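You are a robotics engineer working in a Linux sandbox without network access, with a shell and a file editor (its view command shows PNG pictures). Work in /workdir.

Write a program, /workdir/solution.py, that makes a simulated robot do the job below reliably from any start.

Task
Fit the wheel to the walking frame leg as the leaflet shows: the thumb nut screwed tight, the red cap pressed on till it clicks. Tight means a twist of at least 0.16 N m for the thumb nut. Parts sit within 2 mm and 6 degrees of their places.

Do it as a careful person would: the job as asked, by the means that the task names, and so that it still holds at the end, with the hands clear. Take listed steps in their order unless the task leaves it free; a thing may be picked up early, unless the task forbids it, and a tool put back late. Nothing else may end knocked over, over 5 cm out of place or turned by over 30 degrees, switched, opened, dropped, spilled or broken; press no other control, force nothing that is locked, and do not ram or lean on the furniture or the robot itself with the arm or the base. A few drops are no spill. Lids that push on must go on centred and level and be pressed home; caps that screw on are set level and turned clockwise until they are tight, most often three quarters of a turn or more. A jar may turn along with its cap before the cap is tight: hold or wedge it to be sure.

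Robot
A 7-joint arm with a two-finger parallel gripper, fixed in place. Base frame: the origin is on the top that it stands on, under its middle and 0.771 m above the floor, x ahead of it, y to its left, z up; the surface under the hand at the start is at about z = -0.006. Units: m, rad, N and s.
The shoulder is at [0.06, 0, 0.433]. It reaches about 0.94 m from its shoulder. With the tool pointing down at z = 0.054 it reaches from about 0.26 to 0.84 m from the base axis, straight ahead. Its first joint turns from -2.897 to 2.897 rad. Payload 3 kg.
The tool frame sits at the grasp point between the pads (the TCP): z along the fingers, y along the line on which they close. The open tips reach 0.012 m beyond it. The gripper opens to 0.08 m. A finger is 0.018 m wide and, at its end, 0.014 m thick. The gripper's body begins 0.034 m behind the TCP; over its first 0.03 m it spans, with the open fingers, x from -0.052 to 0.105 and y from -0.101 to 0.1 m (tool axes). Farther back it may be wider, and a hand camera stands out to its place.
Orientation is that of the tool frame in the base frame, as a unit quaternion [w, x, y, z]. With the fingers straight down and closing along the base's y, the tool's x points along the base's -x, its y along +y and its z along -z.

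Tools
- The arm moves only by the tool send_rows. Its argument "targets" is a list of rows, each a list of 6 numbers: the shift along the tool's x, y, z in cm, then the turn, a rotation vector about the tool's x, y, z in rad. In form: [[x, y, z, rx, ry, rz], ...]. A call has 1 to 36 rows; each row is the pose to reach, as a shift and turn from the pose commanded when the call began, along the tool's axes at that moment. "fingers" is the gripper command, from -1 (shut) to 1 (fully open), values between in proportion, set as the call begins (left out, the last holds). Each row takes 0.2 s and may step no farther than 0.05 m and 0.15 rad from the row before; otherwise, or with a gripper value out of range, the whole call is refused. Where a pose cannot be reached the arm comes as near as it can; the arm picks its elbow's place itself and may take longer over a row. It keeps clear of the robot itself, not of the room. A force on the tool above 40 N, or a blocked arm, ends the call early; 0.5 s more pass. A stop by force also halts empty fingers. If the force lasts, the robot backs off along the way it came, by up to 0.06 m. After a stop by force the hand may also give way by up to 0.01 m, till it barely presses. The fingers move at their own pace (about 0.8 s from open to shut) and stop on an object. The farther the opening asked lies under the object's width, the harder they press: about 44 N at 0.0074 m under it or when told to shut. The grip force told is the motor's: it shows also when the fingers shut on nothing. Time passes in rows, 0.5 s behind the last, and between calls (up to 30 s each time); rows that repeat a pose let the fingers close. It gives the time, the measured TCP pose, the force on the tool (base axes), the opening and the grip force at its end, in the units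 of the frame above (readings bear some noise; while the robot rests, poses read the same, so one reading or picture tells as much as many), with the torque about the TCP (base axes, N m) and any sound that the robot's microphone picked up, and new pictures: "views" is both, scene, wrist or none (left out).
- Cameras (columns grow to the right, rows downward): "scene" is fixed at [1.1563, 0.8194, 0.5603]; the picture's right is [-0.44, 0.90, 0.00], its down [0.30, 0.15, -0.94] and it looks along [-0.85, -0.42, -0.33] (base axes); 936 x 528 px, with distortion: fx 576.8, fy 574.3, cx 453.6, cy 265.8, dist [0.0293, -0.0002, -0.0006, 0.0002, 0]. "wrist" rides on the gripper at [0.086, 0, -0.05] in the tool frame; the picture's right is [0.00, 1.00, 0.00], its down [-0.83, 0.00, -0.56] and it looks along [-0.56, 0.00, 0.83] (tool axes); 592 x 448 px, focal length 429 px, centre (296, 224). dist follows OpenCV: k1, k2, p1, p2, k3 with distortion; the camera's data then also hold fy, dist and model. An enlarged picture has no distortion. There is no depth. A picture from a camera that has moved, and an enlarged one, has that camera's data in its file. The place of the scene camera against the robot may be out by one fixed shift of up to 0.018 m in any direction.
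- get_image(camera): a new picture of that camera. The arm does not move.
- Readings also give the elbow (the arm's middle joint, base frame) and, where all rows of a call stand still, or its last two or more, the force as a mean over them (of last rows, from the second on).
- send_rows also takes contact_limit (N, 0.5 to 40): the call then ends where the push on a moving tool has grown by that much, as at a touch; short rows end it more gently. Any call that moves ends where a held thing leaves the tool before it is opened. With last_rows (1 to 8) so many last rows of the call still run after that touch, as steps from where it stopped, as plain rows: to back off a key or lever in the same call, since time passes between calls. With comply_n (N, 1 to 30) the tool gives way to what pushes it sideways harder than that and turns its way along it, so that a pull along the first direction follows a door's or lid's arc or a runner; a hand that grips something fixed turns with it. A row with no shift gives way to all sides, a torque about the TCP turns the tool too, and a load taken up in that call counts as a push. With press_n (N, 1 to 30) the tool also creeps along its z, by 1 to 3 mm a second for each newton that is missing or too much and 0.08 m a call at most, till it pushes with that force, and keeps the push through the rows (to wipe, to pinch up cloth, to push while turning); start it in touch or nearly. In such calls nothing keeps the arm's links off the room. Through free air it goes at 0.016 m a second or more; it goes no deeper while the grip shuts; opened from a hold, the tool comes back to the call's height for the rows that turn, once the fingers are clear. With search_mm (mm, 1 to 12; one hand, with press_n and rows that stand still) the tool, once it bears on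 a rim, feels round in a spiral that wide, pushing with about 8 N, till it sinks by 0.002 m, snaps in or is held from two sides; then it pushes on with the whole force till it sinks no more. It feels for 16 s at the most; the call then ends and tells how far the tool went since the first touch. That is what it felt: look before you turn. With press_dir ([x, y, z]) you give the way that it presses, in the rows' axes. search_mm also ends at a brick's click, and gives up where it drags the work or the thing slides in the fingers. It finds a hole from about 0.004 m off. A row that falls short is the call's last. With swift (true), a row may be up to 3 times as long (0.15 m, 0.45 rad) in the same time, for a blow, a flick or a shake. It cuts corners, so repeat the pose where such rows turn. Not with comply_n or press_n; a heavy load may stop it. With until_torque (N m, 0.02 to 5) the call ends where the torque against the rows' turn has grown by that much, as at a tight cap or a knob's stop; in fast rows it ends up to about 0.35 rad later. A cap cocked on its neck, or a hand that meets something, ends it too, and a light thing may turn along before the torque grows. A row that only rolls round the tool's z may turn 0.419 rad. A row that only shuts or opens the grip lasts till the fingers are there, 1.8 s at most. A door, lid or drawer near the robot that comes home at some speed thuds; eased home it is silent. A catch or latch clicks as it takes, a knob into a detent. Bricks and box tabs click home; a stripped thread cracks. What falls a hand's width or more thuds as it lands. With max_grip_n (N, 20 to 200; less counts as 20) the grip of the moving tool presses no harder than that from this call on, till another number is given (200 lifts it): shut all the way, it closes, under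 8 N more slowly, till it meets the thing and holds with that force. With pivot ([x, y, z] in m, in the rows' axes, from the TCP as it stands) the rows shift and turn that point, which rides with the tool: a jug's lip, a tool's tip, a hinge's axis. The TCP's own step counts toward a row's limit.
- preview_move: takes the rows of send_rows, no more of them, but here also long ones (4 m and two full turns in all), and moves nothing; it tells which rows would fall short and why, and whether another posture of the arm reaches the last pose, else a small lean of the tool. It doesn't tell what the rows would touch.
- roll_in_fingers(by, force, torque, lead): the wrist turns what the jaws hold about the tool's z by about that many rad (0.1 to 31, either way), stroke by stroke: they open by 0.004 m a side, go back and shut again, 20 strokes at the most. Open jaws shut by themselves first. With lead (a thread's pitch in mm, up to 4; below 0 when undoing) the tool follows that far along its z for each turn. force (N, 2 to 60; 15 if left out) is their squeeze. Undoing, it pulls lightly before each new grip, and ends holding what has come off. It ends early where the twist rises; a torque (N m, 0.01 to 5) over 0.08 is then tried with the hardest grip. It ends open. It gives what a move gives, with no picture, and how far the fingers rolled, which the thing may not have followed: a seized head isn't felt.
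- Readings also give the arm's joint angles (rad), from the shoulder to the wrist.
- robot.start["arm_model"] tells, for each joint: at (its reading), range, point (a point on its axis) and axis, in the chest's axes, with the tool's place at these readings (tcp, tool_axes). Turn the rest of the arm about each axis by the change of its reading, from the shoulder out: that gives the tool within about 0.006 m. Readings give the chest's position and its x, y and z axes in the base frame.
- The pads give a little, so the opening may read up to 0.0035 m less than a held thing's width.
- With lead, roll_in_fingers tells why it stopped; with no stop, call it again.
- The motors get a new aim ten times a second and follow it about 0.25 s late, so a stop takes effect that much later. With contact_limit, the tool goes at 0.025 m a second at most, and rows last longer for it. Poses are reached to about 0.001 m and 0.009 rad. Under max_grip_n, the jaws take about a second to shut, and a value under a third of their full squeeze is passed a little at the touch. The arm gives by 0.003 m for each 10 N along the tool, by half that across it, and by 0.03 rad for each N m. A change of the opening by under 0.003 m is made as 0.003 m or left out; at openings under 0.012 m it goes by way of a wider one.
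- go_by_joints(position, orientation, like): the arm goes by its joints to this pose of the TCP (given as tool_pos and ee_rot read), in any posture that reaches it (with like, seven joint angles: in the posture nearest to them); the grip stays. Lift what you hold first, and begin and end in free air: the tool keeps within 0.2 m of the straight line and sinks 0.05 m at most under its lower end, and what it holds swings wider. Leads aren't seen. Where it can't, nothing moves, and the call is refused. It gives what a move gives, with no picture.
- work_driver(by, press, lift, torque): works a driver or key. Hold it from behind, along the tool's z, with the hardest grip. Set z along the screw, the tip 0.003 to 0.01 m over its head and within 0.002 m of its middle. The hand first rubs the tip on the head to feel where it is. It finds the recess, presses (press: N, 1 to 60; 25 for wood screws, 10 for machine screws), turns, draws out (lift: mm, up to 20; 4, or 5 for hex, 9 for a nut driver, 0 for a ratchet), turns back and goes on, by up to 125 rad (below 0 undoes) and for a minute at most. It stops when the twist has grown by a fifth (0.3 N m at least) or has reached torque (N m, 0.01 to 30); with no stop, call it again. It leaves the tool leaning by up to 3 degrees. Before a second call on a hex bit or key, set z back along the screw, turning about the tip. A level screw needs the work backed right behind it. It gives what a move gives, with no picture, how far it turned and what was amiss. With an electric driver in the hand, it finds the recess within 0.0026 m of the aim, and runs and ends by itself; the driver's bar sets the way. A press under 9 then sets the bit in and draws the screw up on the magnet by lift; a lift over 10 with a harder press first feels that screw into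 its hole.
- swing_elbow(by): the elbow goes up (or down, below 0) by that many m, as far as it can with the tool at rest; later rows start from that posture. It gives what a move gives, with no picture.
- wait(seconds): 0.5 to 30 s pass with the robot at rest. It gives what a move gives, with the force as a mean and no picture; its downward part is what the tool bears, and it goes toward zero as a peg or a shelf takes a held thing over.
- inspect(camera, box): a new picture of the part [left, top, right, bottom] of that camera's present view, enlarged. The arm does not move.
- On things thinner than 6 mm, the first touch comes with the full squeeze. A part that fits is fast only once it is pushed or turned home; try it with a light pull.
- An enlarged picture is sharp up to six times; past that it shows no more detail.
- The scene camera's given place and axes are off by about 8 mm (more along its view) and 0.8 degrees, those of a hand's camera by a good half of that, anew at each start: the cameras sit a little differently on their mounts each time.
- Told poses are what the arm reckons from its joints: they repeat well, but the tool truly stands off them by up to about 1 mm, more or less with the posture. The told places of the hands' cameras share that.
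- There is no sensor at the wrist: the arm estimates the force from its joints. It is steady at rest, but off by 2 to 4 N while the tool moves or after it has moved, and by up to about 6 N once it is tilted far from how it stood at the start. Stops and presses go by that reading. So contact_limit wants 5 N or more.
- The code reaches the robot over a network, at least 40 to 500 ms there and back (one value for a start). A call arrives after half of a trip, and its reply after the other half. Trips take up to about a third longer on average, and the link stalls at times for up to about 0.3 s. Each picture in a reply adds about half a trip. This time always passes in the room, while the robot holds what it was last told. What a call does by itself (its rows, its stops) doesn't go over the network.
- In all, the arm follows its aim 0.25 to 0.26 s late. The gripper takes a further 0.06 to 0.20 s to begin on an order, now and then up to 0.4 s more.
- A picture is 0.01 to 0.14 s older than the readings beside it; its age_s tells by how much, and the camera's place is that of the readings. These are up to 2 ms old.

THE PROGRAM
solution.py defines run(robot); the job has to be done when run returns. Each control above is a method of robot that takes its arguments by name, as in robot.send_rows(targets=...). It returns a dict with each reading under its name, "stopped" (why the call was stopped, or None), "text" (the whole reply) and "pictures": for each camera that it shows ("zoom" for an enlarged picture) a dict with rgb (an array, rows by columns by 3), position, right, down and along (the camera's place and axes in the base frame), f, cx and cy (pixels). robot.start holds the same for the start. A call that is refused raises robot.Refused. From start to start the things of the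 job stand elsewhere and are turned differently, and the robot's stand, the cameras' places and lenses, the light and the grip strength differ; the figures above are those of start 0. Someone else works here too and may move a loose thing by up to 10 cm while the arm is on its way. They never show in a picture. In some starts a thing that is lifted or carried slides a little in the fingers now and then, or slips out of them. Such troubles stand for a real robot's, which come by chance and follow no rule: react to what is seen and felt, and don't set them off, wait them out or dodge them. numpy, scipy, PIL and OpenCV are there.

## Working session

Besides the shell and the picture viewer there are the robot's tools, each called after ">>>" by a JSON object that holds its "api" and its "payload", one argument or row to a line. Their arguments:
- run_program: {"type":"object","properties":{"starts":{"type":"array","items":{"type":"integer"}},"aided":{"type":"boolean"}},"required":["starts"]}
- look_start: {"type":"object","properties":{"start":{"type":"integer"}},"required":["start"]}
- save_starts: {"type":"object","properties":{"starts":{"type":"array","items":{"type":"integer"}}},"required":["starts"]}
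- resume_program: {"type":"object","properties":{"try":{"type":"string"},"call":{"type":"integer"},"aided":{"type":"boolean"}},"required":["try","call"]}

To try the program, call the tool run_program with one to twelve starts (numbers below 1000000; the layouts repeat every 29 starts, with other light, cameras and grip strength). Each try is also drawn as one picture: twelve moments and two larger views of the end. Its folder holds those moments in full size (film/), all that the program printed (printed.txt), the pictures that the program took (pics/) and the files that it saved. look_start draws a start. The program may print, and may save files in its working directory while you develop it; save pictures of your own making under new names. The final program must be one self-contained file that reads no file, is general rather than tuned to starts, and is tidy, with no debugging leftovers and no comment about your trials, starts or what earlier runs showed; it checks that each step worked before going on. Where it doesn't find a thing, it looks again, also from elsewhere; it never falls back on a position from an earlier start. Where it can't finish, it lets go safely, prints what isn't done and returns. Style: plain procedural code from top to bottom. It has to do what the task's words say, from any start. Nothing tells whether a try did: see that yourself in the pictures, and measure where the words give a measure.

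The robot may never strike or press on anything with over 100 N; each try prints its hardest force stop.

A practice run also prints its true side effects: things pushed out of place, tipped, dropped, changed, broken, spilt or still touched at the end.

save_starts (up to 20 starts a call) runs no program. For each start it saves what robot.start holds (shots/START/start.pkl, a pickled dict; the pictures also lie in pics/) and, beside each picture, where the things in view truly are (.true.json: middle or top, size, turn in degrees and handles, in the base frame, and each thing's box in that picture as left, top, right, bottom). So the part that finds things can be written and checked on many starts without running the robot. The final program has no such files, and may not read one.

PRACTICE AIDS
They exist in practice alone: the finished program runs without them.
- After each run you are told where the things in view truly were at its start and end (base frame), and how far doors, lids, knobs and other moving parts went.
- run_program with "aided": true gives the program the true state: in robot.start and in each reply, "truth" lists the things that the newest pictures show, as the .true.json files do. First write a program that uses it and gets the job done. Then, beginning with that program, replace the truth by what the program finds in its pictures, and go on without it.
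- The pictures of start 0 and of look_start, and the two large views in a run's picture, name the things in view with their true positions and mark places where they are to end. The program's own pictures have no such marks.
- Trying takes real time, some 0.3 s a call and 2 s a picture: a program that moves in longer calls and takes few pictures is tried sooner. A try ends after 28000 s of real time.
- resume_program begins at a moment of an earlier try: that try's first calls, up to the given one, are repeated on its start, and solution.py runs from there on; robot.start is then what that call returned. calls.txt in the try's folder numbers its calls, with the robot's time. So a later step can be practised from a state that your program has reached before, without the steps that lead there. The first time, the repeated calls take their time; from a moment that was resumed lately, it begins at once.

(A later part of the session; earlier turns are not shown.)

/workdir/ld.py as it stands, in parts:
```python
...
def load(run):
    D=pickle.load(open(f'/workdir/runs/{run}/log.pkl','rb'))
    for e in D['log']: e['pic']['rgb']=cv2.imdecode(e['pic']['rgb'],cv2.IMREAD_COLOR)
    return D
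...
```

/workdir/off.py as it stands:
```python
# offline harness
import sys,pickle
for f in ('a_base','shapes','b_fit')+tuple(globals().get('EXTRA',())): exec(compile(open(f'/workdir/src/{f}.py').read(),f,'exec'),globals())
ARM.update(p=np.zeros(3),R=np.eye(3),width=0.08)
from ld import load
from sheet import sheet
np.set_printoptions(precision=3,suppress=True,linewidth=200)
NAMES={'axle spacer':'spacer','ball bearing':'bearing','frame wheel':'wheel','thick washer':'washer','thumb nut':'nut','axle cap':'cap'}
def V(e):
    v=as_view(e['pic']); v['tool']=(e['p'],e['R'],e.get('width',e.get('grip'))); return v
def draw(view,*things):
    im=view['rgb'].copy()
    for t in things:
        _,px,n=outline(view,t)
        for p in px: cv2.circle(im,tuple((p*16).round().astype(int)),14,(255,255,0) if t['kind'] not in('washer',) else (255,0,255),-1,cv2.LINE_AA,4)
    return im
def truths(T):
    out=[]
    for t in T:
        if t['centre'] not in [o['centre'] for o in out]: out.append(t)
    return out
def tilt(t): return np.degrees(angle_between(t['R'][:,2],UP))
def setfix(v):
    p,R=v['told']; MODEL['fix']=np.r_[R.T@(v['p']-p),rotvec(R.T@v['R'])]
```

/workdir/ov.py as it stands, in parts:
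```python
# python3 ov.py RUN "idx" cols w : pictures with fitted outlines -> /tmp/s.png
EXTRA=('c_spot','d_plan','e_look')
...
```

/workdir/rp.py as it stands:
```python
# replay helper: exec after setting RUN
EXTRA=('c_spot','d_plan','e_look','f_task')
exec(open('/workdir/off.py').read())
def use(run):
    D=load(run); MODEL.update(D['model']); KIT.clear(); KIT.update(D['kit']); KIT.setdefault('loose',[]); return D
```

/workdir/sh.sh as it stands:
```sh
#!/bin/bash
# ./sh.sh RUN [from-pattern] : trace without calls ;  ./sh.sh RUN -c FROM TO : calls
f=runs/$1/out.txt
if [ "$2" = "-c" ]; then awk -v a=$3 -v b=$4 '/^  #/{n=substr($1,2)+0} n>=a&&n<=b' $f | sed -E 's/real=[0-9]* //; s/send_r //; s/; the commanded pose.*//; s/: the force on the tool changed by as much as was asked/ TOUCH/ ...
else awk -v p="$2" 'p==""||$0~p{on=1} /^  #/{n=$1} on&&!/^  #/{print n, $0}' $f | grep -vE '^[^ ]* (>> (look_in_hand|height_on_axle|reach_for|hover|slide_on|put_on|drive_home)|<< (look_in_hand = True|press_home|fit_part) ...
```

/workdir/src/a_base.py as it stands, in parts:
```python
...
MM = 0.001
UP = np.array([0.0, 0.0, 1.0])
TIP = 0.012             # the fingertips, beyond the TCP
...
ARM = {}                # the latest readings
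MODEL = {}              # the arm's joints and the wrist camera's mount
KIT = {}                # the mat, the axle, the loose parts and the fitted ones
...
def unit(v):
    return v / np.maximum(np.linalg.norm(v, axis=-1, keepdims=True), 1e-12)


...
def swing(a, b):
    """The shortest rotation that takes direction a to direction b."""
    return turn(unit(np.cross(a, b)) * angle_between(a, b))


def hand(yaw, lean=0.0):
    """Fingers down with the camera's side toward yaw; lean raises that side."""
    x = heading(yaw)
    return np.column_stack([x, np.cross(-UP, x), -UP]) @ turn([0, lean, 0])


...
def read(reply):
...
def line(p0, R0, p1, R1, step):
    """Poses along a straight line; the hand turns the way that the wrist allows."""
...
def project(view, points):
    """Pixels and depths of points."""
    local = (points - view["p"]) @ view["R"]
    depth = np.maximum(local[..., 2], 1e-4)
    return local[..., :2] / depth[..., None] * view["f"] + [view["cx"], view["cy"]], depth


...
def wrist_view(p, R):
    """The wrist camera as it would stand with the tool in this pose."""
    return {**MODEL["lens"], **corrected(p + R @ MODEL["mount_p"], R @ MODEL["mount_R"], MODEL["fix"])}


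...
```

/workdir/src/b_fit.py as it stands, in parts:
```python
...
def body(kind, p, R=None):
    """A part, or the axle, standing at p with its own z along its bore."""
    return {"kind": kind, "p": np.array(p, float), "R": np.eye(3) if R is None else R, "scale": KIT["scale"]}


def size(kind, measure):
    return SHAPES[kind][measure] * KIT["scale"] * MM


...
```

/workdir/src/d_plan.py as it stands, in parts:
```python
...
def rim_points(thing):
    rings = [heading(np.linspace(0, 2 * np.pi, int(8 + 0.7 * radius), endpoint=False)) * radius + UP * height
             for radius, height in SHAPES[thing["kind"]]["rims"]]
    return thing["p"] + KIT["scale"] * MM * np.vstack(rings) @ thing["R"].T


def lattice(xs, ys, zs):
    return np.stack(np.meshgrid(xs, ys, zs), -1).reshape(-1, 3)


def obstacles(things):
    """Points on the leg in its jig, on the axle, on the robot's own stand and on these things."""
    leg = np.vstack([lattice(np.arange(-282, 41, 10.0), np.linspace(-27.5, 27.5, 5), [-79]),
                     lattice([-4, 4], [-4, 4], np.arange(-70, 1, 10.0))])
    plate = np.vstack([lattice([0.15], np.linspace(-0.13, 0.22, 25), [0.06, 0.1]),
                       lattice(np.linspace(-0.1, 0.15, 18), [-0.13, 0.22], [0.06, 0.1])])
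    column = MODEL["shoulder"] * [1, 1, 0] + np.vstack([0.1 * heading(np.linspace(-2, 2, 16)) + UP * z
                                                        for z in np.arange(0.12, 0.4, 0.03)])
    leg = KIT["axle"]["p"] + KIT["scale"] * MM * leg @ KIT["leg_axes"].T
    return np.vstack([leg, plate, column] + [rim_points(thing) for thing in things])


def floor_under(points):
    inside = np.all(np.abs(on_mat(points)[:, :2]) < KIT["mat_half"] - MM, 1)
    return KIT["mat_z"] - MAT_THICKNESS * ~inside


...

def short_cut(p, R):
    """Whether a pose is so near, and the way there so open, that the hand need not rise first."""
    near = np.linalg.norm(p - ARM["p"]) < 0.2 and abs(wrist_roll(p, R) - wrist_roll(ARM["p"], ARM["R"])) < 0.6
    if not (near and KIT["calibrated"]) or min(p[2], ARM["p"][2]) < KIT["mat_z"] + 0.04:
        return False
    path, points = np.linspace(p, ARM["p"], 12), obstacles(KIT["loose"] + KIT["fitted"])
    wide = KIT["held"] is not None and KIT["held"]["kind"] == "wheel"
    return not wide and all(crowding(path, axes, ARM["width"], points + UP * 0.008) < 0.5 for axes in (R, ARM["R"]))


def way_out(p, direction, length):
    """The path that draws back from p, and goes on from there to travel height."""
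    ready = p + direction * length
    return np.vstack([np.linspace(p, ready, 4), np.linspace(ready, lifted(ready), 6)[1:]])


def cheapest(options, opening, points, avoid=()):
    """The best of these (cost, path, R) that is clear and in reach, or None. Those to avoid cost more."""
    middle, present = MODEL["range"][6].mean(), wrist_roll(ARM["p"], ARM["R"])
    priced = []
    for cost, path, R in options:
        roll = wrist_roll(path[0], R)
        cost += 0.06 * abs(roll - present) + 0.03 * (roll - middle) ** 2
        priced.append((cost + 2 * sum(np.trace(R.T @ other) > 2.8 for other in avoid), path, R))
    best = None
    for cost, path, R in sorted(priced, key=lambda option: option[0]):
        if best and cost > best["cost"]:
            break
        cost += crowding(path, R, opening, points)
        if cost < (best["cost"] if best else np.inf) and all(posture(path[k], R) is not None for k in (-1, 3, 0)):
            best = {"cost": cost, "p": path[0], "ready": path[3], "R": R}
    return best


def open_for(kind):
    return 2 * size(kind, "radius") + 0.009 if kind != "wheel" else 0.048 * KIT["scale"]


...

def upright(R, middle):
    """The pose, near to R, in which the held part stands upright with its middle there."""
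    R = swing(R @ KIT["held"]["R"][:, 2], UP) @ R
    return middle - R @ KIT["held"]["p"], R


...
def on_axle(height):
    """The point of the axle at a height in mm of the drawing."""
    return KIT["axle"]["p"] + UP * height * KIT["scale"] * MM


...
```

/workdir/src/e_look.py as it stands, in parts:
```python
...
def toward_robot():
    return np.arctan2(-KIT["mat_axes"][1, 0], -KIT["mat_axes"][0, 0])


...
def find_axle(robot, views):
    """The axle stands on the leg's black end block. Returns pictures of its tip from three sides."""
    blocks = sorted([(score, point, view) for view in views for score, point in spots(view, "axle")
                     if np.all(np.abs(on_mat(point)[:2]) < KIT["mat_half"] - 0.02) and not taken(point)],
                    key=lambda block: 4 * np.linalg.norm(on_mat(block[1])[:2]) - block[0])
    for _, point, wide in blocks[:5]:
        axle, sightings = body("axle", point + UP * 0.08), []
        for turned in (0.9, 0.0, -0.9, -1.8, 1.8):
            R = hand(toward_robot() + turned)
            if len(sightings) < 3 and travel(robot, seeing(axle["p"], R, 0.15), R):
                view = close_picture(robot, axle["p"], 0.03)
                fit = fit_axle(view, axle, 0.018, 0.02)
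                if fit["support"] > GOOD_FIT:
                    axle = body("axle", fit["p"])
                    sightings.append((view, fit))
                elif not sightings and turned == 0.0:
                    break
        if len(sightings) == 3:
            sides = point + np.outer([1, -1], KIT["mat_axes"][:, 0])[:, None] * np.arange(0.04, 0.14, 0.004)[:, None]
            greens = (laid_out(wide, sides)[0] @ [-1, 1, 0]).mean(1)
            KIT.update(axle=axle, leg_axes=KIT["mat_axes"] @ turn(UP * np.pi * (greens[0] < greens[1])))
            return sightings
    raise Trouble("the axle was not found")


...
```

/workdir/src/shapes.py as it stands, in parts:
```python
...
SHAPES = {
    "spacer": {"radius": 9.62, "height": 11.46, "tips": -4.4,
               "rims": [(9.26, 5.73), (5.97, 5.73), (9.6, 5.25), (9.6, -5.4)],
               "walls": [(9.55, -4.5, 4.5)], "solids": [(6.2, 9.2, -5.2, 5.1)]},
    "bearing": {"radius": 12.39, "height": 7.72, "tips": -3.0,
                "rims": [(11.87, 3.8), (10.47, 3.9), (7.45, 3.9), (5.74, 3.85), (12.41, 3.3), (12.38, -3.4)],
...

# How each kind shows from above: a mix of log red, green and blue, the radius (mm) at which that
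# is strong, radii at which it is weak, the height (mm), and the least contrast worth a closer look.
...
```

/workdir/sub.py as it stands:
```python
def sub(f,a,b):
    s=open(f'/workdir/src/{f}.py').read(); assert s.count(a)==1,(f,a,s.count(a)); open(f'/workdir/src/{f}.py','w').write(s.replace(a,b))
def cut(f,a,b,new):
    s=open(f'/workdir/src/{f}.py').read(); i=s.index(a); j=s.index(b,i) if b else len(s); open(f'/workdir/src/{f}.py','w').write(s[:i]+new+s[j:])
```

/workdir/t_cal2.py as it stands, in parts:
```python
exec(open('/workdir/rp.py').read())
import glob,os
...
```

```bash
cd /workdir && python3 tab.py 0 29 3 32 9 38 15 44| cut -c1-220;  ./sh.sh 014_start5 -c 296 324 | grep -E 'roll_|<<' | cut -c1-400; grep -E '^  #(30[0-7]) roll' runs/014_start5/out.txt
```

```text
0 leg [0.19, 0.33, 0.051] [0.297, 0.038, 0.107] 51.0 [-0.002, 0.105] base [-376  -60] sh [-338 -107] tcp [109 -43] 0.3151 [ 0.969 -0.108  0.063  2.527  0.01   0.721  1.025]
     space[  45 -141]T19 beari[ -9 -96] wheel[388 -12]r=0.765 beari[  -7 -147]T10 washe[ 223 -100] nut[ 156 -135] cap[ 324 -124] lever[157 189](80.0) jig[130 -33]
29 leg [0.189, 0.331, 0.051] [0.297, 0.038, 0.107] 51.0 [-0.002, 0.105] base [-376  -61] sh [-338 -108] tcp [ 113 -211] 0.3363 [ 0.609 -0.117  0.058  2.473  0.009  0.785  0.66 ]
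     space[  45 -143]T19 beari[ -9 -96] wheel[387 -12]r=0.765 beari[  -7 -149]T10 washe[ 223 -101] nut[ 156 -137] cap[ 324 -125] jig[129 -34] lever[157 188](80.0)
3 leg [0.152, 0.355, 0.049] [0.295, 0.038, 0.106] 56.0 [-0.004, 0.102] base [-379  -72] sh [-346 -122] tcp [  24 -394] 0.2788 [ 0.339 -0.009  0.005  2.529  0.     0.623  0.344]
     space[  68 -126] beari[ -85 -149] wheel[ 378 -107]r=0.758 beari[ -38 -139]T16 washe[223 -98] nut[211 -12] cap[157 -61]
32 leg [0.152, 0.355, 0.049] [0.295, 0.038, 0.106] 56.0 [-0.004, 0.102] base [-379  -72] sh [-346 -122] tcp [ 99 199] 0.3458 [ 1.63   0.103 -0.028  2.173  0.003  0.864  1.6  ]
     space[  68 -126] beari[ -84 -149] wheel[ 378 -107]r=0.758 beari[ -38 -139]T16 washe[222 -97] nut[210 -11] cap[156 -60] lever[154 190](80.0)
9 leg [0.061, 0.393, 0.052] [0.299, 0.038, 0.108] 75.0 [-0.002, 0.106] base [-395  -43] sh [-380 -101] tcp [ -11 -449] 0.2772 [0.552 0.119 0.002 2.361 0.    0.661 0.559]
     space[ 133 -119] beari[-30 -95] wheel[388 -48]r=0.783 beari[ -33 -146]T12 washe[226 -99] nut[261  -3] cap[176  -8]
38 leg [0.061, 0.393, 0.052] [0.299, 0.038, 0.108] 75.0 [-0.002, 0.106] base [-395  -43] sh [-380 -101] tcp [  25 -154] 0.3156 [ 1.143 -0.236  0.035  2.665  0.016  0.709  1.166]
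     space[ 133 -119] beari[-30 -95] wheel[388 -48]r=0.783 beari[ -33 -146]T12 washe[226 -99] nut[261  -3] cap[176  -8] jig[131 -32] lever[156 190](80.0)
15 leg [0.183, 0.309, 0.055] [0.31, 0.039, 0.112] 45.0 [-0.001, 0.11] base [-348  -89] sh [-305 -132] tcp [ 79 140] 0.2494 [ 1.388  0.093  0.012  2.496 -0.003  0.553  1.401]
     space[ 50 105] beari[  -3 -161] wheel[414 -20]r=0.765 beari[-101 -100] washe[ 234 -103] nut[219 -23] cap[305 -86] lever[161 188](80.0) jig[136 -34]
44 leg [0.183, 0.309, 0.055] [0.31, 0.039, 0.112] 45.0 [-0.001, 0.11] base [-348  -89] sh [-305 -132] tcp [  6 173] 0.3029 [ 1.164 -0.136  0.403  2.588  0.084  0.681  1.499]
     space[ 50 105] beari[  -3 -161] wheel[414 -20]r=0.765 beari[-101 -100] washe[ 234 -103] nut[219 -23] cap[305 -86] lever[161 188](80.0)
  #297 roll_i screw_down<drive_home<fit_part t=601.5 [0.1377, -0.5134, 0.1043] F [1.5, 1.4, -1.0] Mz -0.12 w 0.0502 {'by': 31, 'lead': 1.5, 'torque': 0.3} fingers rolled: 15.708 / strokes: 6
  #299 roll_i screw_down<drive_home<fit_part t=656.5 [0.1376, -0.5158, 0.1034] F [0.2, 1.0, -1.2] Mz 0.14 w 0.0498 {'by': 31, 'lead': 1.5, 'torque': 0.3} fingers rolled: 6.353 / strokes: 6 / stopped: the twist at the wrist rose to the torque asked fo
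  #301 roll_i screw_down<drive_home<fit_part t=674.1 [0.1362, -0.5173, 0.1032] F [1.0, 2.1, -0.4] Mz -0.03 w 0.0498 {'by': 31, 'lead': 1.5, 'torque': 0.3} fingers rolled: 0.855 / strokes: 2 / stopped: the twist at the wrist rose to the torque asked f
  #303 roll_i screw_down<drive_home<fit_part t=709.6 [0.1371, -0.5172, 0.1033] F [1.4, 0.8, -1.8] Mz -0.12 w 0.0488 {'by': 31, 'lead': 1.5, 'torque': 0.3} fingers rolled: 1.99 / strokes: 5 / stopped: the twist at the wrist rose to the torque asked fo
  #305 roll_i screw_down<drive_home<fit_part t=750.9 [0.1374, -0.5166, 0.1031] F [1.6, 1.5, -1.8] Mz 0.0 w 0.0492 {'by': 31, 'lead': 1.5, 'torque': 0.3} fingers rolled: 4.206 / strokes: 5 / stopped: the twist at the wrist rose to the torque asked for
<< screw_down = False
<< height_on_axle = -0.0001734
  #318 roll_i screw_down<drive_home<fit_part t=780.8 [0.1369, -0.5161, 0.0997] F [2.3, 1.0, -2.3] Mz 0.01 w 0.0498 {'by': 31, 'lead': 1.5, 'torque': 0.3} fingers rolled: 0.314 / strokes: 2 / stopped: the twist at the wrist rose to the torque asked fo
  #320 roll_i screw_down<drive_home<fit_part t=794.1 [0.1373, -0.5153, 0.0995] F [0.8, 0.7, -1.3] Mz -0.07 w 0.0492 {'by': 31, 'lead': 1.5, 'torque': 0.3} fingers rolled: 0.035 / strokes: 2 / stopped: the twist at the wrist rose to the torque asked f
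<< screw_down = True
<< height_on_axle = -0.0003031
<< drive_home = True
<< fit_part = None
  #301 roll_i screw_down<drive_home<fit_part t=674.1 real=1049 [0.1362, -0.5173, 0.1032] F [1.0, 2.1, -0.4] Mz -0.03 q [-0.92, 0.65, -0.42, 2.22, 0.71, 0.39, 0.1] w 0.0498 {'by': 31, 'lead': 1.5, 'torque': 0.3} fingers rolled: 0.855 / strokes: 2 / stopped: the twist at the wrist rose to the torque asked for
  #303 roll_i screw_down<drive_home<fit_part t=709.6 real=1124 [0.1371, -0.5172, 0.1033] F [1.4, 0.8, -1.8] Mz -0.12 q [-1.12, 0.6, -0.24, 2.25, 0.47, 0.31, -0.69] w 0.0488 {'by': 31, 'lead': 1.5, 'torque': 0.3} fingers rolled: 1.99 / strokes: 5 / stopped: the twist at the wrist rose to the torque asked for
  #305 roll_i screw_down<drive_home<fit_part t=750.9 real=1215 [0.1374, -0.5166, 0.1031] F [1.6, 1.5, -1.8] Mz 0.0 q [-1.1, 0.6, -0.25, 2.25, 0.48, 0.31, -0.65] w 0.0492 {'by': 31, 'lead': 1.5, 'torque': 0.3} fingers rolled: 4.206 / strokes: 5 / stopped: the twist at the wrist rose to the torque asked for
```

```bash
cd /workdir && python3 - <<'E'
import pickle
D=pickle.load(open('runs/014_start5/log.pkl','rb'))
for t in D['log'][-1]['truth']: print(t)
E
tail -5 runs/014_start5/calls.txt; grep -hE 'roll_i' runs/014_start{7,8,10,11}/out.txt | sed -E 's/screw_down<drive_home<fit_part//; s/\{[^}]*\}//' | cut -c1-230
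```

```text
{'name': 'walking frame leg', 'centre': [0.121, -0.383, 0.052], 'size': [0.307, 0.039, 0.11], 'yaw': -83.0, 'tilt': 0, 'foot_top_z': [-0.004, 0.107]}
{'name': 'axle spacer', 'centre': [0.137, -0.516, 0.031], 'size': [0.02, 0.02, 0.012], 'yaw': -66.0, 'tilt': 0, 'foot_top_z': [0.026, 0.037]}
{'name': 'ball bearing', 'centre': [0.138, -0.516, 0.041], 'size': [0.025, 0.025, 0.008], 'yaw': 112.0, 'tilt': 0, 'foot_top_z': [0.037, 0.045]}
{'name': 'frame wheel', 'centre': [0.138, -0.516, 0.057], 'size': [0.122, 0.122, 0.035], 'yaw': -95.0, 'tilt': 0, 'foot_top_z': [0.039, 0.074]}
{'name': 'ball bearing', 'centre': [0.137, -0.516, 0.072], 'size': [0.025, 0.025, 0.008], 'yaw': -86.0, 'tilt': 0, 'foot_top_z': [0.069, 0.076]}
{'name': 'thick washer', 'centre': [0.137, -0.516, 0.078], 'size': [0.023, 0.023, 0.004], 'yaw': -86.0, 'tilt': 0, 'foot_top_z': [0.076, 0.08]}
{'name': 'thumb nut', 'centre': [0.138, -0.516, 0.089], 'size': [0.033, 0.033, 0.016], 'yaw': -8.0, 'tilt': 0, 'foot_top_z': [0.081, 0.097]}
{'name': 'axle cap', 'centre': [0.138, -0.516, 0.105], 'size': [0.02, 0.02, 0.015], 'yaw': 27.0, 'tilt': 0, 'foot_top_z': [0.098, 0.113]}
{'name': 'wheel jig', 'centre': [0.105, -0.523, 0.006], 'size': [0.645, 0.215, 0.027], 'yaw': -82.0, 'tilt': 0, 'foot_top_z': [-0.008, 0.02]}
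{'name': 'crusher lever', 'centre': [0.328, -0.52, 0.136], 'handles': [[0.33, -0.532, 0.232]], 'moves': 'turns', 'axis': [-0.99, -0.13, 0.0], 'pivot': [0.326, -0.501, 0.047], 'now': 80.0, 'shut_open': [0.0, 80.0]}
{'name': 'tablet crusher', 'centre': [0.338, -0.592, 0.025], 'size': [0.075, 0.21, 0.066], 'yaw': 8.0, 'tilt': 0, 'foot_top_z': [-0.008, 0.058]}
{'name': 'hearing aid dish', 'centre': [0.382, -0.395, -0.001], 'size': [0.1, 0.07, 0.014], 'yaw': -82.0, 'tilt': 0, 'foot_top_z': [-0.008, 0.006]}
{'name': 'tablet', 'centre': [0.282, -0.776, -0.001], 'size': [0.013, 0.013, 0.005], 'yaw': 8.0, 'tilt': 0, 'foot_top_z': [-0.004, 0.002]}
{'name': 'comb', 'centre': [0.292, -0.245, -0.005], 'size': [0.165, 0.035, 0.005], 'yaw': -84.0, 'tilt': 0, 'foot_top_z': [-0.008, -0.003]}
{'name': 'tablet', 'centre': [0.322, -0.771, -0.001], 'size': [0.013, 0.013, 0.005], 'yaw': 8.0, 'tilt': 0, 'foot_top_z': [-0.004, 0.002]}
{'name': 'sunday lid', 'centre': [0.414, -0.719, 0.016], 'handles': [[0.395, -0.722, 0.016]], 'moves': 'turns', 'axis': [-0.13, 0.99, 0.0], 'pivot': [0.434, -0.717, 0.016], 'now': -0.0, 'shut_open': [0.0, 115.0]}
347 835.3 s send_rows
348 835.8 s inspect
349 836.5 s inspect
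350 838.7 s send_rows
351 840.1 s send_rows
  #303 roll_i  t=418.5 real=641 [0.3201, 0.3192, 0.1035] F [-0.7, -0.7, 1.1] Mz 0.13 q [1.34, 0.47, -0.29, 2.56, 0.82, 0.18, 1.93] w 0.0504  fingers rolled: 19.024 / strokes: 7
  #305 roll_i  t=481.8 real=789 [0.3202, 0.3189, 0.0988] F [-1.2, -0.7, 1.0] Mz 0.13 q [1.3, 0.48, -0.25, 2.56, 0.81, 0.16, 1.96] w 0.0504  fingers rolled: 15.708 / strokes: 6
  #307 roll_i  t=540.9 real=920 [0.3219, 0.3197, 0.0953] F [-1.9, -1.1, 1.0] Mz 0.06 q [0.84, 0.46, 0.02, 2.61, -0.15, 0.07, 0.24] w 0.0502  fingers rolled: 10.838 / strokes: 6 / stopped: the twist at the wrist rose to the torque 
  #309 roll_i  t=553.8 real=948 [0.3217, 0.3202, 0.0948] F [-0.8, -1.5, 1.7] Mz 0.03 q [0.85, 0.46, 0.01, 2.61, -0.11, 0.06, 0.29] w 0.0494  fingers rolled: 0.035 / strokes: 2 / stopped: the twist at the wrist rose to the torque a
  #285 roll_i  t=446.6 real=720 [0.0792, -0.4437, 0.0948] F [-0.2, 0.2, -0.3] Mz 0.19 q [-0.68, 0.68, -0.66, 2.4, 1.16, 0.45, 1.72] w 0.0472  fingers rolled: 19.024 / strokes: 7
  #287 roll_i  t=510.7 real=870 [0.0807, -0.4442, 0.0928] F [-0.7, -0.7, -0.6] Mz 0.05 q [-0.65, 0.7, -0.68, 2.39, 1.21, 0.44, 1.7] w 0.0472  fingers rolled: 15.708 / strokes: 6
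  #289 roll_i  t=533.4 real=915 [0.0792, -0.4453, 0.0921] F [0.7, -0.8, -0.4] Mz 0.08 q [-1.13, 0.55, -0.27, 2.45, 0.72, 0.22, -0.74] w 0.0472  fingers rolled: 0.192 / strokes: 2 / stopped: the twist at the wrist rose to the torqu
  #306 roll_i  t=443.9 real=692 [0.2716, 0.4197, 0.101] F [-0.2, -0.3, 0.1] Mz -0.02 q [1.51, 0.55, -0.3, 2.4, 0.66, 0.26, 2.05] w 0.0476  stops so far: 1, the hardest at 40 N / fingers rolled: 19.024 / strokes: 7
  #308 roll_i  t=513.7 real=852 [0.2709, 0.4191, 0.0987] F [1.1, -0.1, 0.4] Mz -0.04 q [0.91, 0.52, 0.13, 2.43, -0.31, 0.19, 0.15] w 0.048  stops so far: 1, the hardest at 40 N / fingers rolled: 12.636 / strokes: 7 / stopped: the 
  #310 roll_i  t=527.0 real=886 [0.2715, 0.4191, 0.0982] F [-0.1, -0.6, -0.5] Mz -0.06 q [0.93, 0.52, 0.12, 2.43, -0.3, 0.19, 0.19] w 0.046  stops so far: 1, the hardest at 40 N / fingers rolled: 0.035 / strokes: 2 / stopped: the 
  #309 roll_i  t=481.5 real=807 [0.1164, -0.4998, 0.0971] F [0.4, -0.1, -1.1] Mz -0.01 q [-0.66, 0.76, -0.68, 2.23, 1.06, 0.52, 1.82] w 0.0472  stops so far: 1, the hardest at 40 N / fingers rolled: 19.024 / strokes: 7
  #311 roll_i  t=546.8 real=949 [0.1154, -0.4997, 0.0918] F [0.4, -0.2, -0.8] Mz -0.06 q [-0.65, 0.78, -0.68, 2.23, 1.12, 0.51, 1.78] w 0.0464  stops so far: 1, the hardest at 40 N / fingers rolled: 15.708 / strokes: 6
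  #313 roll_i  t=585.7 real=1045 [0.1159, -0.5005, 0.0894] F [1.0, 1.1, -0.2] Mz -0.07 q [-0.9, 0.68, -0.44, 2.26, 0.83, 0.36, 0.22] w 0.0464  stops so far: 1, the hardest at 40 N / fingers rolled: 5.445 / strokes: 4 / stopped: th
  #315 roll_i  t=599.8 real=1083 [0.1148, -0.5017, 0.0891] F [0.2, 0.9, -1.2] Mz 0.07 q [-0.89, 0.68, -0.45, 2.25, 0.83, 0.37, 0.27] w 0.0464  stops so far: 1, the hardest at 40 N / fingers rolled: 0.035 / strokes: 2 / stopped: th
```

```bash
cd /workdir && ./sh.sh 014_start10 -c 108 147 | sed -E 's/<drive_home//; s/<fit_part//; s/Mz [-0-9.]* //' | cut -c1-180; ./sh.sh 014_start11 -c 193 212 | sed -E 's/<drive_home//; s/<fit_part//; s/Mz [-0-9.]* //' | cut -c1-180
```

```text
  #108 move<push<slide_on<put_on_axle t=130.9 [0.2712, 0.4195, 0.0806] F [-0.1, 1.0, 20.3] w 0.0222 {'lim': 10.1} 
  #109 move<push<slide_on<put_on_axle t=132.1 [0.2708, 0.42, 0.0737] F [0.6, -0.6, 20.3] w 0.0222 {'lim': 11.0} 
  #110 move<push<slide_on<put_on_axle t=133.3 [0.2709, 0.4193, 0.0741] F [-0.2, 0.2, -0.9] w 0.0222 {} 
<< slide_on = True
  #111 set_jaws<put_on_axle t=134.6 [0.2709, 0.4193, 0.0742] F [0.0, 0.0, 0.8] w 0.0335 {'fingers': -0.176} 
  #112 move<withdraw<put_on_axle t=136.2 [0.2706, 0.4194, 0.1381] F [-0.1, 0.7, -0.6] w 0.0335 {} 
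<< put_on_axle = True
>> drive_home bearing -63.7
>> height_on_axle bearing -63.7
  #113 move<travel<look_at_axle<height_on_axle t=137.3 [0.2791, 0.4129, 0.1725] F [-0.9, 0.6, -1.7] w 0.0335 {} 
  #114 picture 34 close_picture<look_at_axle<height_on_axle
FIT pic 34 fit_axle<look_at_axle<height_on_axle axle sup 0.83 p [0.271  0.4193 0.1032] tilt 0.3 d [0.3, -0.3, 0.0] err [0.3, 0.3, 0.2] truetilt 0 cpu 0.0
  #115 picture 35 close_picture<height_on_axle
FIT pic 35 height_on_axle bearing sup 0.84 p [0.2708 0.4191 0.0641] tilt 0.8 d [-0.2, -0.3, -8.3] err [0.8, 0.1, 0.1] truetilt 1 cpu 0.1
<< height_on_axle = 0.02254
>> press_home bearing -63.7 0.02254 30
  #116 set_jaws<press_home t=139.2 [0.279, 0.4131, 0.1723] F [-1.0, 0.5, -1.7] w 0.0133 {'fingers': -0.674} 
  #117 go_by_ sweep<travel<look_at_axle<press_home t=141.7 [0.3128, 0.4583, 0.1638] F [0.6, -0.2, -1.1] w 0.0133 {} 
  #118 move<travel<look_at_axle<press_home t=142.5 [0.313, 0.4593, 0.1433] F [-0.2, 0.6, 0.5] w 0.0133 {} 
  #119 picture 36 close_picture<look_at_axle<press_home
FIT pic 36 fit_axle<look_at_axle<press_home axle sup 0.81 p [0.2707 0.419  0.1032] tilt 0.1 d [-0.2, -0.3, 0.0] err [0.1, 0.0, 0.2] truetilt 0 cpu 0.0
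  #120 move<press_home t=144.2 [0.2722, 0.4206, 0.1279] F [1.5, 0.2, 0.0] w 0.0133 {} 
  #121 move<feel<press_home t=147.0 [0.273, 0.4213, 0.0846] F [0.1, -0.2, 0.2] w 0.0133 {'lim': 8} 
  #122 move<push<press_home t=147.8 [0.2722, 0.4211, 0.0825] F [0.0, -0.6, 1.9] w 0.0133 {'lim': 32.0} 
  #123 move<push<press_home t=148.8 [0.2734, 0.4231, 0.0822] F [-0.4, -0.4, 14.7] w 0.0137 {'lim': 30.3} 
  #124 move<push<press_home t=149.8 [0.273, 0.4228, 0.0814] F [1.3, 4.8, 18.5] w 0.0137 {'lim': 17.5} 
  #125 move<push<press_home t=150.9 [0.2733, 0.4224, 0.0799] F [1.5, 7.4, 20.7] w 0.0137 {'lim': 13.7} 
  #126 move<push<press_home t=151.9 [0.2704, 0.4183, 0.074] F [-3.4, 0.1, 21.0] w 0.014 {'lim': 11.5} 
  #127 move<push<press_home t=153.3 [0.2708, 0.418, 0.0709] F [-0.6, -0.3, 2.1] w 0.0133 {'lim': 11.2} stopped in row 3 TOUCH
  #128 move<press_home t=154.7 [0.272, 0.4204, 0.1283] F [0.4, -0.3, 0.1] w 0.0133 {} 
<< press_home = None
>> height_on_axle bearing -63.7
  #129 move<travel<look_at_axle<height_on_axle t=156.8 [0.281, 0.423, 0.1727] F [1.0, -0.6, -0.8] w 0.0133 {} 
  #130 picture 37 close_picture<look_at_axle<height_on_axle
FIT pic 37 fit_axle<look_at_axle<height_on_axle axle sup 0.81 p [0.2712 0.4195 0.1032] tilt 0.1 d [0.4, 0.4, 0.0] err [-0.5, 0.4, 0.2] truetilt 0 cpu 0.0
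  #131 picture 38 close_picture<height_on_axle
FIT pic 38 height_on_axle bearing sup 0.71 p [0.2709 0.4192 0.0538] tilt 4.5 d [-0.3, -0.3, -18.6] err [-0.1, -0.8, 0.8] truetilt 7 cpu 0.2
<< height_on_axle = 0.01221
>> press_home bearing -63.7 0.01221 34
  #132 set_jaws<press_home t=158.4 [0.281, 0.4231, 0.1725] F [1.0, -0.6, -0.8] w 0.0133 {'fingers': -0.674} 
  #133 move<travel<look_at_axle<press_home t=160.8 [0.3017, 0.4681, 0.1431] F [0.7, -0.8, 1.3] w 0.0133 {} 
  #134 picture 39 close_picture<look_at_axle<press_home
FIT pic 39 fit_axle<look_at_axle<press_home axle sup 0.82 p [0.2715 0.4195 0.1032] tilt 0.2 d [0.3, 0.0, 0.0] err [-0.2, 0.5, 0.2] truetilt 0 cpu 0.0
  #135 move<press_home t=162.4 [0.2725, 0.4217, 0.1284] F [0.9, 0.9, 1.0] w 0.0133 {} 
  #136 move<feel<press_home t=165.9 [0.2726, 0.4217, 0.0742] F [-0.9, -0.3, 1.0] w 0.0133 {'lim': 8} 
  #137 move<push<press_home t=166.7 [0.2726, 0.4218, 0.072] F [-0.7, 0.0, 1.0] w 0.0133 {'lim': 36.0} 
  #138 move<push<press_home t=167.8 [0.2737, 0.4232, 0.0715] F [-1.3, -1.8, 12.7] w 0.0133 {'lim': 36.0} 
  #139 move<push<press_home t=168.8 [0.2739, 0.4228, 0.0704] F [0.4, -0.9, 19.1] w 0.0137 {'lim': 24.3} 
  #140 move<push<press_home t=169.8 [0.2735, 0.4232, 0.068] F [3.8, -0.7, 22.0] w 0.0137 {'lim': 17.9} 
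  #141 move<push<press_home t=170.9 [0.2733, 0.423, 0.064] F [4.4, 2.7, 22.4] w 0.0137 {'lim': 15.0} 
  #142 move<push<press_home t=172.1 [0.2728, 0.4219, 0.0591] F [5.1, 2.1, 26.5] w 0.0137 {'lim': 14.6} 
  #143 move<push<press_home t=173.0 [0.273, 0.422, 0.0595] F [0.7, -0.3, 3.4] w 0.0133 {'lim': 10.5} stops so far: 1, the hardest at 40 N / stopped in row 1: the force on the tool 
  #144 move<press_home t=174.7 [0.2724, 0.4216, 0.1273] F [0.7, -0.4, -0.7] w 0.0133 {} stops so far: 1, the hardest at 40 N
<< press_home = None
>> height_on_axle bearing -63.7
  #145 move<travel<look_at_axle<height_on_axle t=175.7 [0.2723, 0.4213, 0.1636] F [0.8, 0.5, -0.8] w 0.0133 {} stops so far: 1, the hardest at 40 N
  #146 go_by_ sweep<travel<look_at_axle<height_on_axle t=178.0 [0.2808, 0.4257, 0.1723] F [0.1, 0.5, -1.1] w 0.0133 {} stops so far: 1, the hardest at 40 N
  #147 picture 40 close_picture<look_at_axle<height_on_axle
FIT pic 40 fit_axle<look_at_axle<height_on_axle axle sup 0.81 p [0.271  0.4191 0.1032] tilt 0.1 d [-0.5, -0.3, 0.0] err [0.3, 0.1, 0.2] truetilt 0 cpu 0.0
  #193 go_by_ sweep<travel<put_down t=267.9 [0.0089, -0.3562, 0.1594] F [0.7, -0.2, -0.6] w 0.0226 {} 
  #194 move<travel<put_down t=269.4 [0.014, -0.3269, 0.0486] F [1.6, -0.7, 0.6] w 0.0226 {} 
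>> look_in_hand
  #195 picture 52 close_picture<look_in_hand<put_down
FIT pic 52 look_in_hand<put_down bearing sup 0.86 p [ 0.014  -0.3274  0.038 ] tilt 0.2 d [0.3, 0.1, 0.2] err [0.0, -0.4, -0.0] truetilt 0 cpu 0.1
<< look_in_hand = True
   held [ 3.5385 -0.3008 10.0187] axis [-0.2974 -0.0008 -0.9547]
  #196 move<feel<put_down t=272.9 [0.0134, -0.327, 0.0095] F [0.8, -0.4, -0.1] w 0.0226 {'lim': 5} stops so far: 1, the hardest at 40 N / stopped in row 11: the force on the tool p
  #197 move<feel<put_down t=274.0 [0.0135, -0.3281, 0.0093] F [0.4, -0.5, 0.4] w 0.0226 {'lim': 5} stops so far: 1, the hardest at 40 N / stopped in row 1 TOUCH
  #198 move<feel<put_down t=275.1 [0.0136, -0.3271, 0.0095] F [0.6, -1.1, -0.4] w 0.0226 {'lim': 5} stops so far: 1, the hardest at 40 N / stopped in row 1 TOUCH
  #199 move<feel<put_down t=276.3 [0.0136, -0.3272, 0.0095] F [1.4, -0.8, 0.2] w 0.0226 {'lim': 5} stops so far: 1, the hardest at 40 N / stopped in row 1 TOUCH
  #200 set_jaws<put_down t=277.6 [0.0136, -0.3272, 0.0095] F [1.2, -1.1, -0.4] w 0.0328 {'fingers': -0.172} stops so far: 1, the hardest at 40 N
  #201 move<put_down t=278.9 [0.0136, -0.3269, 0.0542] F [1.7, 0.8, -1.1] w 0.0328 {} stops so far: 1, the hardest at 40 N
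<< put_down = None
>> pick <bearing [ 0.0133 -0.3279 -0.0019]> .
  #202 set_jaws<pick t=280.0 [0.0135, -0.3269, 0.054] F [1.4, 0.7, -1.0] w 0.0328 {'fingers': -0.172} stops so far: 1, the hardest at 40 N
>> reach_for <bearing [ 0.0133 -0.3279 -0.0019]> .
  #203 move<travel<reach_for<pick t=281.7 [0.0096, -0.3563, 0.1603] F [1.9, -0.4, -0.6] w 0.0328 {} stops so far: 1, the hardest at 40 N
  #204 go_by_ sweep<travel<reach_for<pick t=284.1 [0.0091, -0.3564, 0.1599] F [0.6, -0.6, -1.7] w 0.0328 {} stops so far: 1, the hardest at 40 N
  #205 move<travel<reach_for<pick t=285.6 [0.0135, -0.3288, 0.0515] F [1.1, -0.5, 0.3] w 0.0328 {} stops so far: 1, the hardest at 40 N
  #206 picture 53 close_picture<reach_for<pick
FIT pic 53 fit_lying<reach_for<pick bearing sup 0.83 p [ 0.0133 -0.328  -0.0016] tilt 0.4 d [0.0, -0.2, 0.3] err [0.3, -1.0, 0.4] truetilt 0 cpu 0.2
<< reach_for = <bearing [ 0.0133 -0.328  -0.0016]> <plan cost 0.08 p [ 0.0133 -0.328   0.0075] yaw 180 lean 0>
  #207 move<feel<pick t=289.0 [0.0132, -0.3277, 0.0075] F [0.7, 0.1, 0.5] w 0.0328 {'lim': 7} stops so far: 1, the hardest at 40 N
  #208 set_jaws<pick t=290.3 [0.0131, -0.3278, 0.0076] F [-0.4, 0.2, 1.0] w 0.023 {'fingers': -1.0} stops so far: 1, the hardest at 40 N
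  #209 move<pick t=291.6 [0.013, -0.3274, 0.0133] F [1.1, -0.1, -1.3] w 0.023 {} stops so far: 1, the hardest at 40 N
  #210 move<pick t=292.9 [0.0127, -0.3272, 0.0563] F [1.3, -0.5, -1.7] w 0.023 {} stops so far: 1, the hardest at 40 N
>> look_in_hand
  #211 picture 54 close_picture<look_in_hand<pick
FIT pic 54 look_in_hand<pick bearing sup 0.85 p [ 0.0131 -0.3276  0.0478] tilt 0.5 d [0.3, -0.2, 0.6] err [0.1, -0.6, 0.8] truetilt 0 cpu 0.1
<< look_in_hand = True
   held [-0.3974 -0.4552  8.5242] axis [ 0.0041  0.002  -1.    ]
<< pick = True
>> put_on_axle bearing -33.6 7
>> hover .
  #212 move<travel<look_at_axle<hover t=294.9 [0.01, -0.3569, 0.1603] F [-0.1, -0.1, -1.6] w 0.023 {} stops so far: 1, the hardest at 40 N
```

```bash
cd /workdir && cat > t_jig.py <<'E'
exec(open('/workdir/rp.py').read())
D=use('014_start9'); L=D['log']
ims=[]
for e in L[:14]:
    if 'wide' in e['tag'] or e['pic']['rgb'].shape[1]==592 and abs(e['pic']['f']-MODEL['lens']['f'])<1:
        v=V(e)
        for z in (-108+22,):
            u,w=np.meshgrid(np.arange(-320,330,.5),np.arange(130,-190,-.5))
            P=KIT['axle']['p']+KIT['scale']*MM*np.dstack([u,w,np.full_like(u,z)])@KIT['leg_axes'].T
            px,_=project(v,P); im=cv2.remap(v['rgb'],px.astype(np.float32),None,cv2.INTER_CUBIC)
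            for k in range(-300,301,50): cv2.line(im,((k+320)*2,0),((k+320)*2,20),(255,0,0)); cv2.putText(im,str(k),((k+320)*2,32),0,.4,(255,0,0))
            for k in range(-150,101,25): cv2.line(im,(0,(130-k)*2),(20,(130-k)*2),(255,0,0)); cv2.putText(im,str(k),(22,(130-k)*2),0,.4,(255,0,0))
            ims.append(im)
cv2.imwrite('/tmp/s.png',np.vstack(ims[:2])[...,::-1])
E
python3 t_jig.py
```

```text
(no output)
```

View /tmp/s.png

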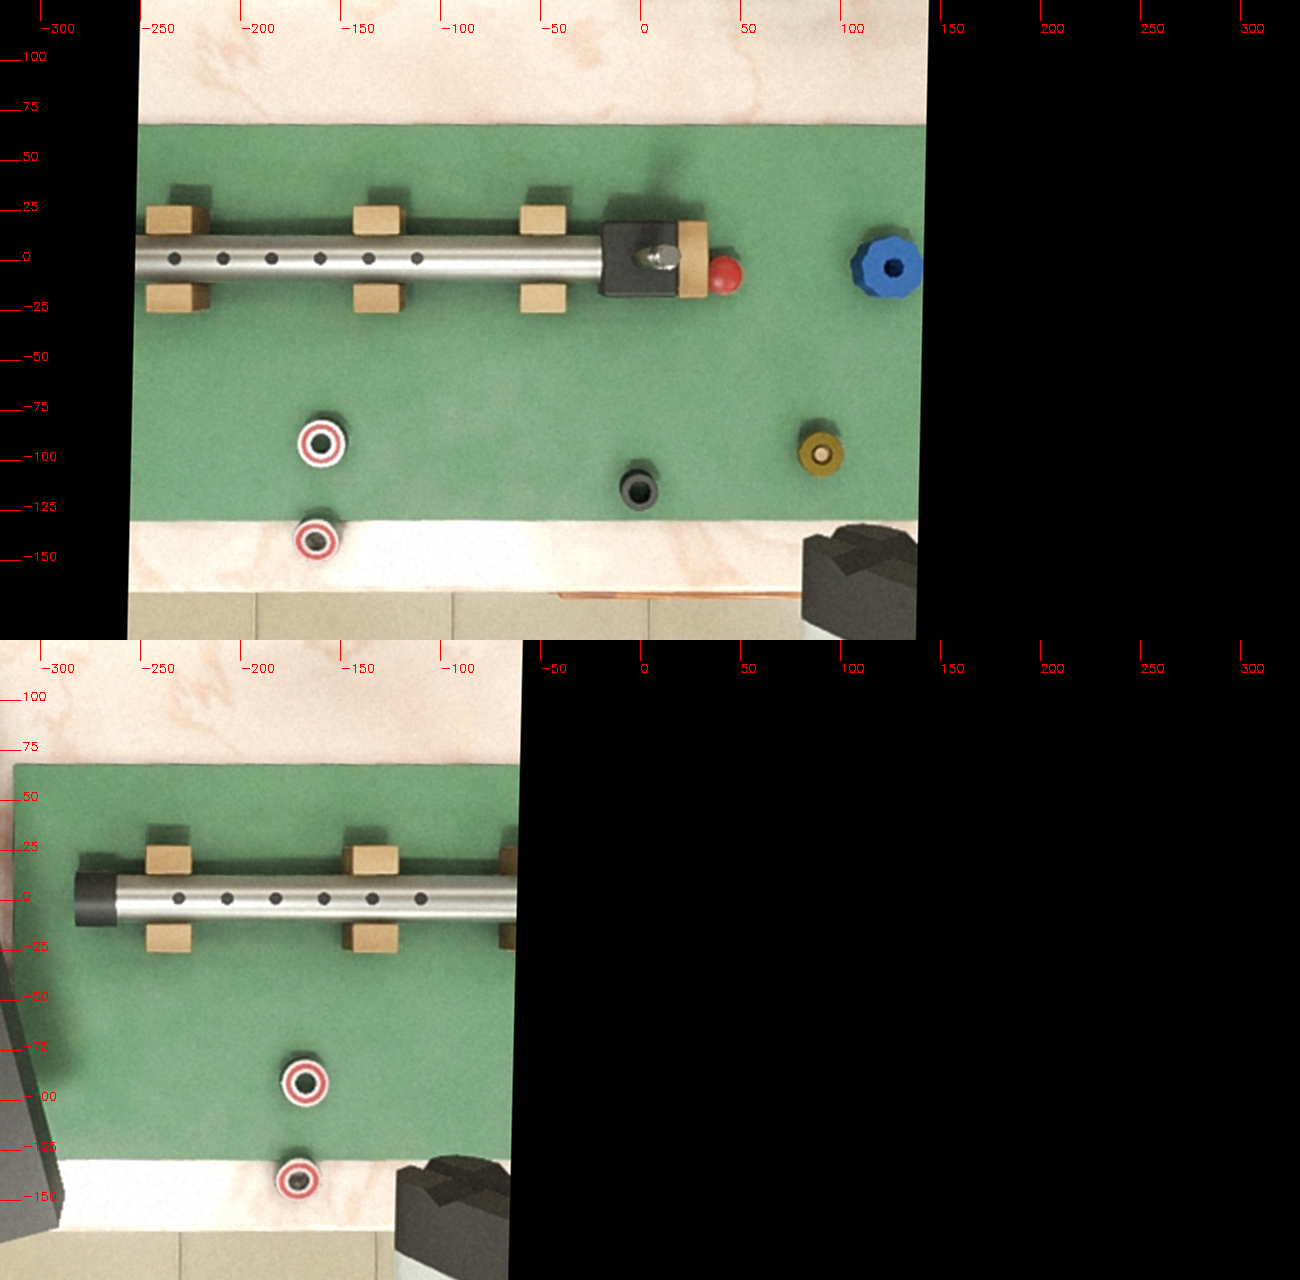

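```bash
cd /workdir && cat > /tmp/e.py <<'E'
exec(open('/workdir/sub.py').read())
# jig model
sub('shapes','''# How each kind shows from above''','''# The leg and the blocks of its jig: from and to along the leg, half width, and top (mm from the axle's tip).
LEG = [(-283, -19, 13, -81), (-19, 19, 19.5, -79), (19, 35, 19.5, -84),
       (-249, -224, 27.5, -84), (-145, -120, 27.5, -84), (-62, -37, 27.5, -84)]

# How each kind shows from above''')
sub('d_plan','''    leg = np.vstack([lattice(np.arange(-282, 41, 10.0), np.linspace(-27.5, 27.5, 5), [-79]),
                     lattice([-4, 4], [-4, 4], np.arange(-70, 1, 10.0))])
''','''    leg = np.vstack([lattice(np.linspace(near, far, 2 + (far - near) // 10), np.linspace(-half, half, 2 + int(half / 6)), [top])
                     for near, far, half, top in LEG] + [lattice([-4, 4], [-4, 4], np.arange(-70, 1, 10.0))])
''')
cut('d_plan','def open_for(kind):','def upright(R, middle)','''def open_for(kind, spare=0.009):
    return (0.039 * KIT["scale"] if kind == "wheel" else 2 * size(kind, "radius")) + spare


def plan_grasp(part, others, avoid=()):
    """A way to take a part by its sides, as deep and as square as its surroundings allow.
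    In a tight spot the jaws open less and may take it off their middle."""
    kind, axis = part["kind"], part["R"][:, 2]
    lowest = floor_under(rim_points(part)).min() + size(kind, "height") / 2
    middle, points, best = part["p"] + UP * max(0, lowest - part["p"][2]), obstacles(others), None
    for spare, shifts in ((0.009, [0]), (0.006, [-0.003, 0.003])):
        opening, options = open_for(kind, spare), []
        ends = lattice([-0.009, 0.009], np.outer([-1, 1], opening / 2 + np.array([-spare / 2, 0.014])).ravel(), [TIP])
        for yaw, lean, shift in lattice(np.arange(24) * np.pi / 12, np.arange(-6, 7) * 0.15, shifts):
            R = swing(UP, axis) @ hand(yaw + np.arctan2(axis[1], axis[0]), lean)
            inset = np.clip(0.014 * lean + shift, -0.005, 0.005)
            shallow = 0.009 * abs(np.sin(lean)) - inset * np.sin(lean)
            p = middle + axis * (size(kind, "tips") + shallow) - R @ [-inset, 0, TIP]
            tips = p + ends @ R.T
            rise = max(0, (floor_under(tips) + 0.5 * MM - tips[:, 2]).max())
            hold = size(kind, "height") / 2 - size(kind, "tips") - shallow - rise
            if hold > 2.2 * MM:
                path = way_out(p + axis * rise, -R[:, 2], 0.045)
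                cost = abs(lean) + max(0, 6.5 - hold / MM) * 0.6 + 100 * rise + 150 * abs(shift)
                options.append((cost + 1.5 * screened(middle, wrist_view(path[3], R)["p"], points), path, R))
        plan = cheapest(options, opening, points, avoid)
        if plan and (best is None or plan["cost"] < best["cost"]):
            best = plan
        if best and best["cost"] < 1.5:
            break
    return best


''')
sub('d_plan','''def short_cut(p, R):''','''def screened(point, eye, points):
    """Whether one of the points stands in the line of sight."""
    along = (points - point) @ unit(eye - point)
    aside = np.linalg.norm(np.cross(points - point, unit(eye - point)), axis=1)
    return np.any((along > 0.015) & (along < np.linalg.norm(eye - point)) & (aside < 0.009))


def short_cut(p, R):''')
sub('d_plan','''"ready": path[3], "R": R}''','''"ready": path[3], "R": R, "opening": opening}''')
E
python3 /tmp/e.py && cat > t_cov.py <<'E'
exec(open('/workdir/rp.py').read())
import time
D=use(sys.argv[1]); kind=sys.argv[2]; wh=[body('wheel',on_axle(-49.7))] if len(sys.argv)>3 else []
KIT['leg_axes']=KIT['mat_axes']; KIT['loose']=[]; KIT['fitted']=wh
ARM.update(p=KIT['axle']['p']+UP*.06,R=hand(toward_robot()))
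t0=time.time()
us=eval(sys.argv[4]) if len(sys.argv)>4 else range(-120,121,15)
for v in range(75,-136,-15):
    row=''
    for u in us:
        p=KIT['axle']['p']+KIT['leg_axes']@[u*MM,v*MM,0]; p[2]=floor_under(p[None])[0]+size(kind,'height')/2
        r=SHAPES[kind]['radius']
        if any(np.hypot(max(a-u,u-b,0),max(abs(v)-h,0))<r-1 for a,b,h,_ in LEG): row+='    '; continue
        g=plan_grasp(body(kind,p),wh); row+=f"{g['cost']:4.1f}" if g else '  XX'
    print(f'{v:5d}',row,flush=True)
print(time.time()-t0)
E
(python3 t_cov.py 014_start9 cap > /tmp/c1.txt &  python3 t_cov.py 014_start9 bearing w > /tmp/c2.txt; wait); cat /tmp/c1.txt /tmp/c2.txt
```

```text
   75  0.2 0.2 0.2 0.2 0.2 0.2 0.4 0.8 1.2 0.9 0.4 0.2 0.2 0.2 0.2 0.2 0.2
   60  0.1 0.1 0.1 0.1 0.1 0.1 0.1 0.7 1.0 0.8 0.2 0.1 0.1 0.1 0.1 0.1 0.1
   45  1.0 0.2 0.2 0.2 1.2 1.3 0.8 2.0 3.9 2.1 0.7 0.2 0.1 0.1 0.1 0.1 0.1
   30      5.1 3.0 2.9              XX  XX 5.4 2.5 1.0 0.2 0.1 0.0 0.0 0.0
   15                                              1.0 0.6 0.0 0.0 0.0 0.0
    0                                              1.0 0.6 0.2 0.0 0.0 0.0
  -15                                              1.0 0.5 0.0 0.0 0.0 0.0
  -30      3.0  XX  XX              XX  XX 3.3 1.2 0.4 0.2 0.0 0.0 0.0 0.0
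  -45  0.1 0.3 0.3 0.1 0.1 0.3 0.4 1.0 1.0 0.9 0.4 0.3 0.0 0.0 0.0 0.0 0.0
  -60  0.1 0.1 0.0 0.0 0.1 0.1 0.2 0.3 0.2 0.2 0.2 0.0 0.0 0.0 0.0 0.0 0.0
  -75  0.0 0.0 0.0 0.0 0.0 0.0 0.0 0.1 0.1 0.1 0.1 0.0 0.0 0.0 0.0 0.0 0.0
  -90  0.0 0.0 0.0 0.0 0.0 0.0 0.0 0.0 0.1 0.1 0.0 0.0 0.0 0.0 0.0 0.0 0.0
 -105  0.2 0.2 0.2 0.2 0.2 0.2 0.2 0.2 0.2 0.2 0.2 0.2 0.2 0.2 0.2 0.2 0.2
 -120  0.2 0.2 0.2 0.2 0.2 0.2 0.2 0.2 0.2 0.2 0.3 0.2 0.2 0.2 0.2 0.2 0.2
 -135  0.2 0.2 0.2 0.2 0.2 0.2 0.2 0.2 0.2 0.2 0.2 0.2 0.2 0.2 0.2 0.2 0.2
43.82356882095337
   75  2.6 3.1 3.5 3.6 3.6 4.5 5.8 6.7 7.3 5.8 5.8 4.5 3.6 3.6 3.4 3.1 2.5
   60  0.6 1.2 2.7 3.1 4.4 4.6 4.8 7.2 7.2 7.2 6.1 4.2 3.3 2.7 2.2 0.8 0.5
   45  4.2 4.7 4.8 4.1 4.4 7.9 8.1  XX  XX  XX 7.0 5.4 3.3 2.2 1.8 1.6 1.0
   30       XX  XX  XX                             5.1 3.3 1.8 1.5 1.2 0.7
   15                                                  3.9 2.0 1.6 1.2 0.5
    0                                                  3.9 2.2 1.5 1.3 0.6
  -15                                                  3.9 1.8 1.6 1.2 0.4
  -30       XX  XX  XX                             4.2 2.2 1.8 1.4 1.2 0.4
  -45   XX  XX  XX 2.8  XX  XX  XX  XX  XX  XX 5.0 3.9 2.1 1.7 1.3 0.8 0.2
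  -60  0.1 0.8 1.3 1.4 2.7 3.6 3.4 5.2 5.2 5.2 2.5 2.1 1.7 1.3 1.2 0.5 0.2
  -75  0.0 0.1 0.4 1.2 1.5 1.9 2.6 2.6 2.6 2.6 2.3 1.8 1.5 1.2 0.7 0.1 0.0
  -90  0.0 0.0 0.1 0.5 1.4 1.7 1.9 2.4 2.4 2.5 1.6 1.7 1.6 0.7 0.2 0.2 0.1
 -105  0.2 0.2 0.2 0.2 0.7 1.1 2.1 2.1 2.3 2.1 2.1 1.3 0.9 0.3 0.3 0.2 0.2
 -120  0.2 0.2 0.3 0.2 0.7 0.7 0.9 0.9 1.6 1.1 1.1 0.9 0.7 0.3 0.5 0.2 0.2
 -135  0.2 0.2 0.2 0.2 0.4 0.7 0.8 1.2 1.2 1.3 1.0 1.0 0.4 0.3 0.3 0.2 0.2
182.23742413520813
```

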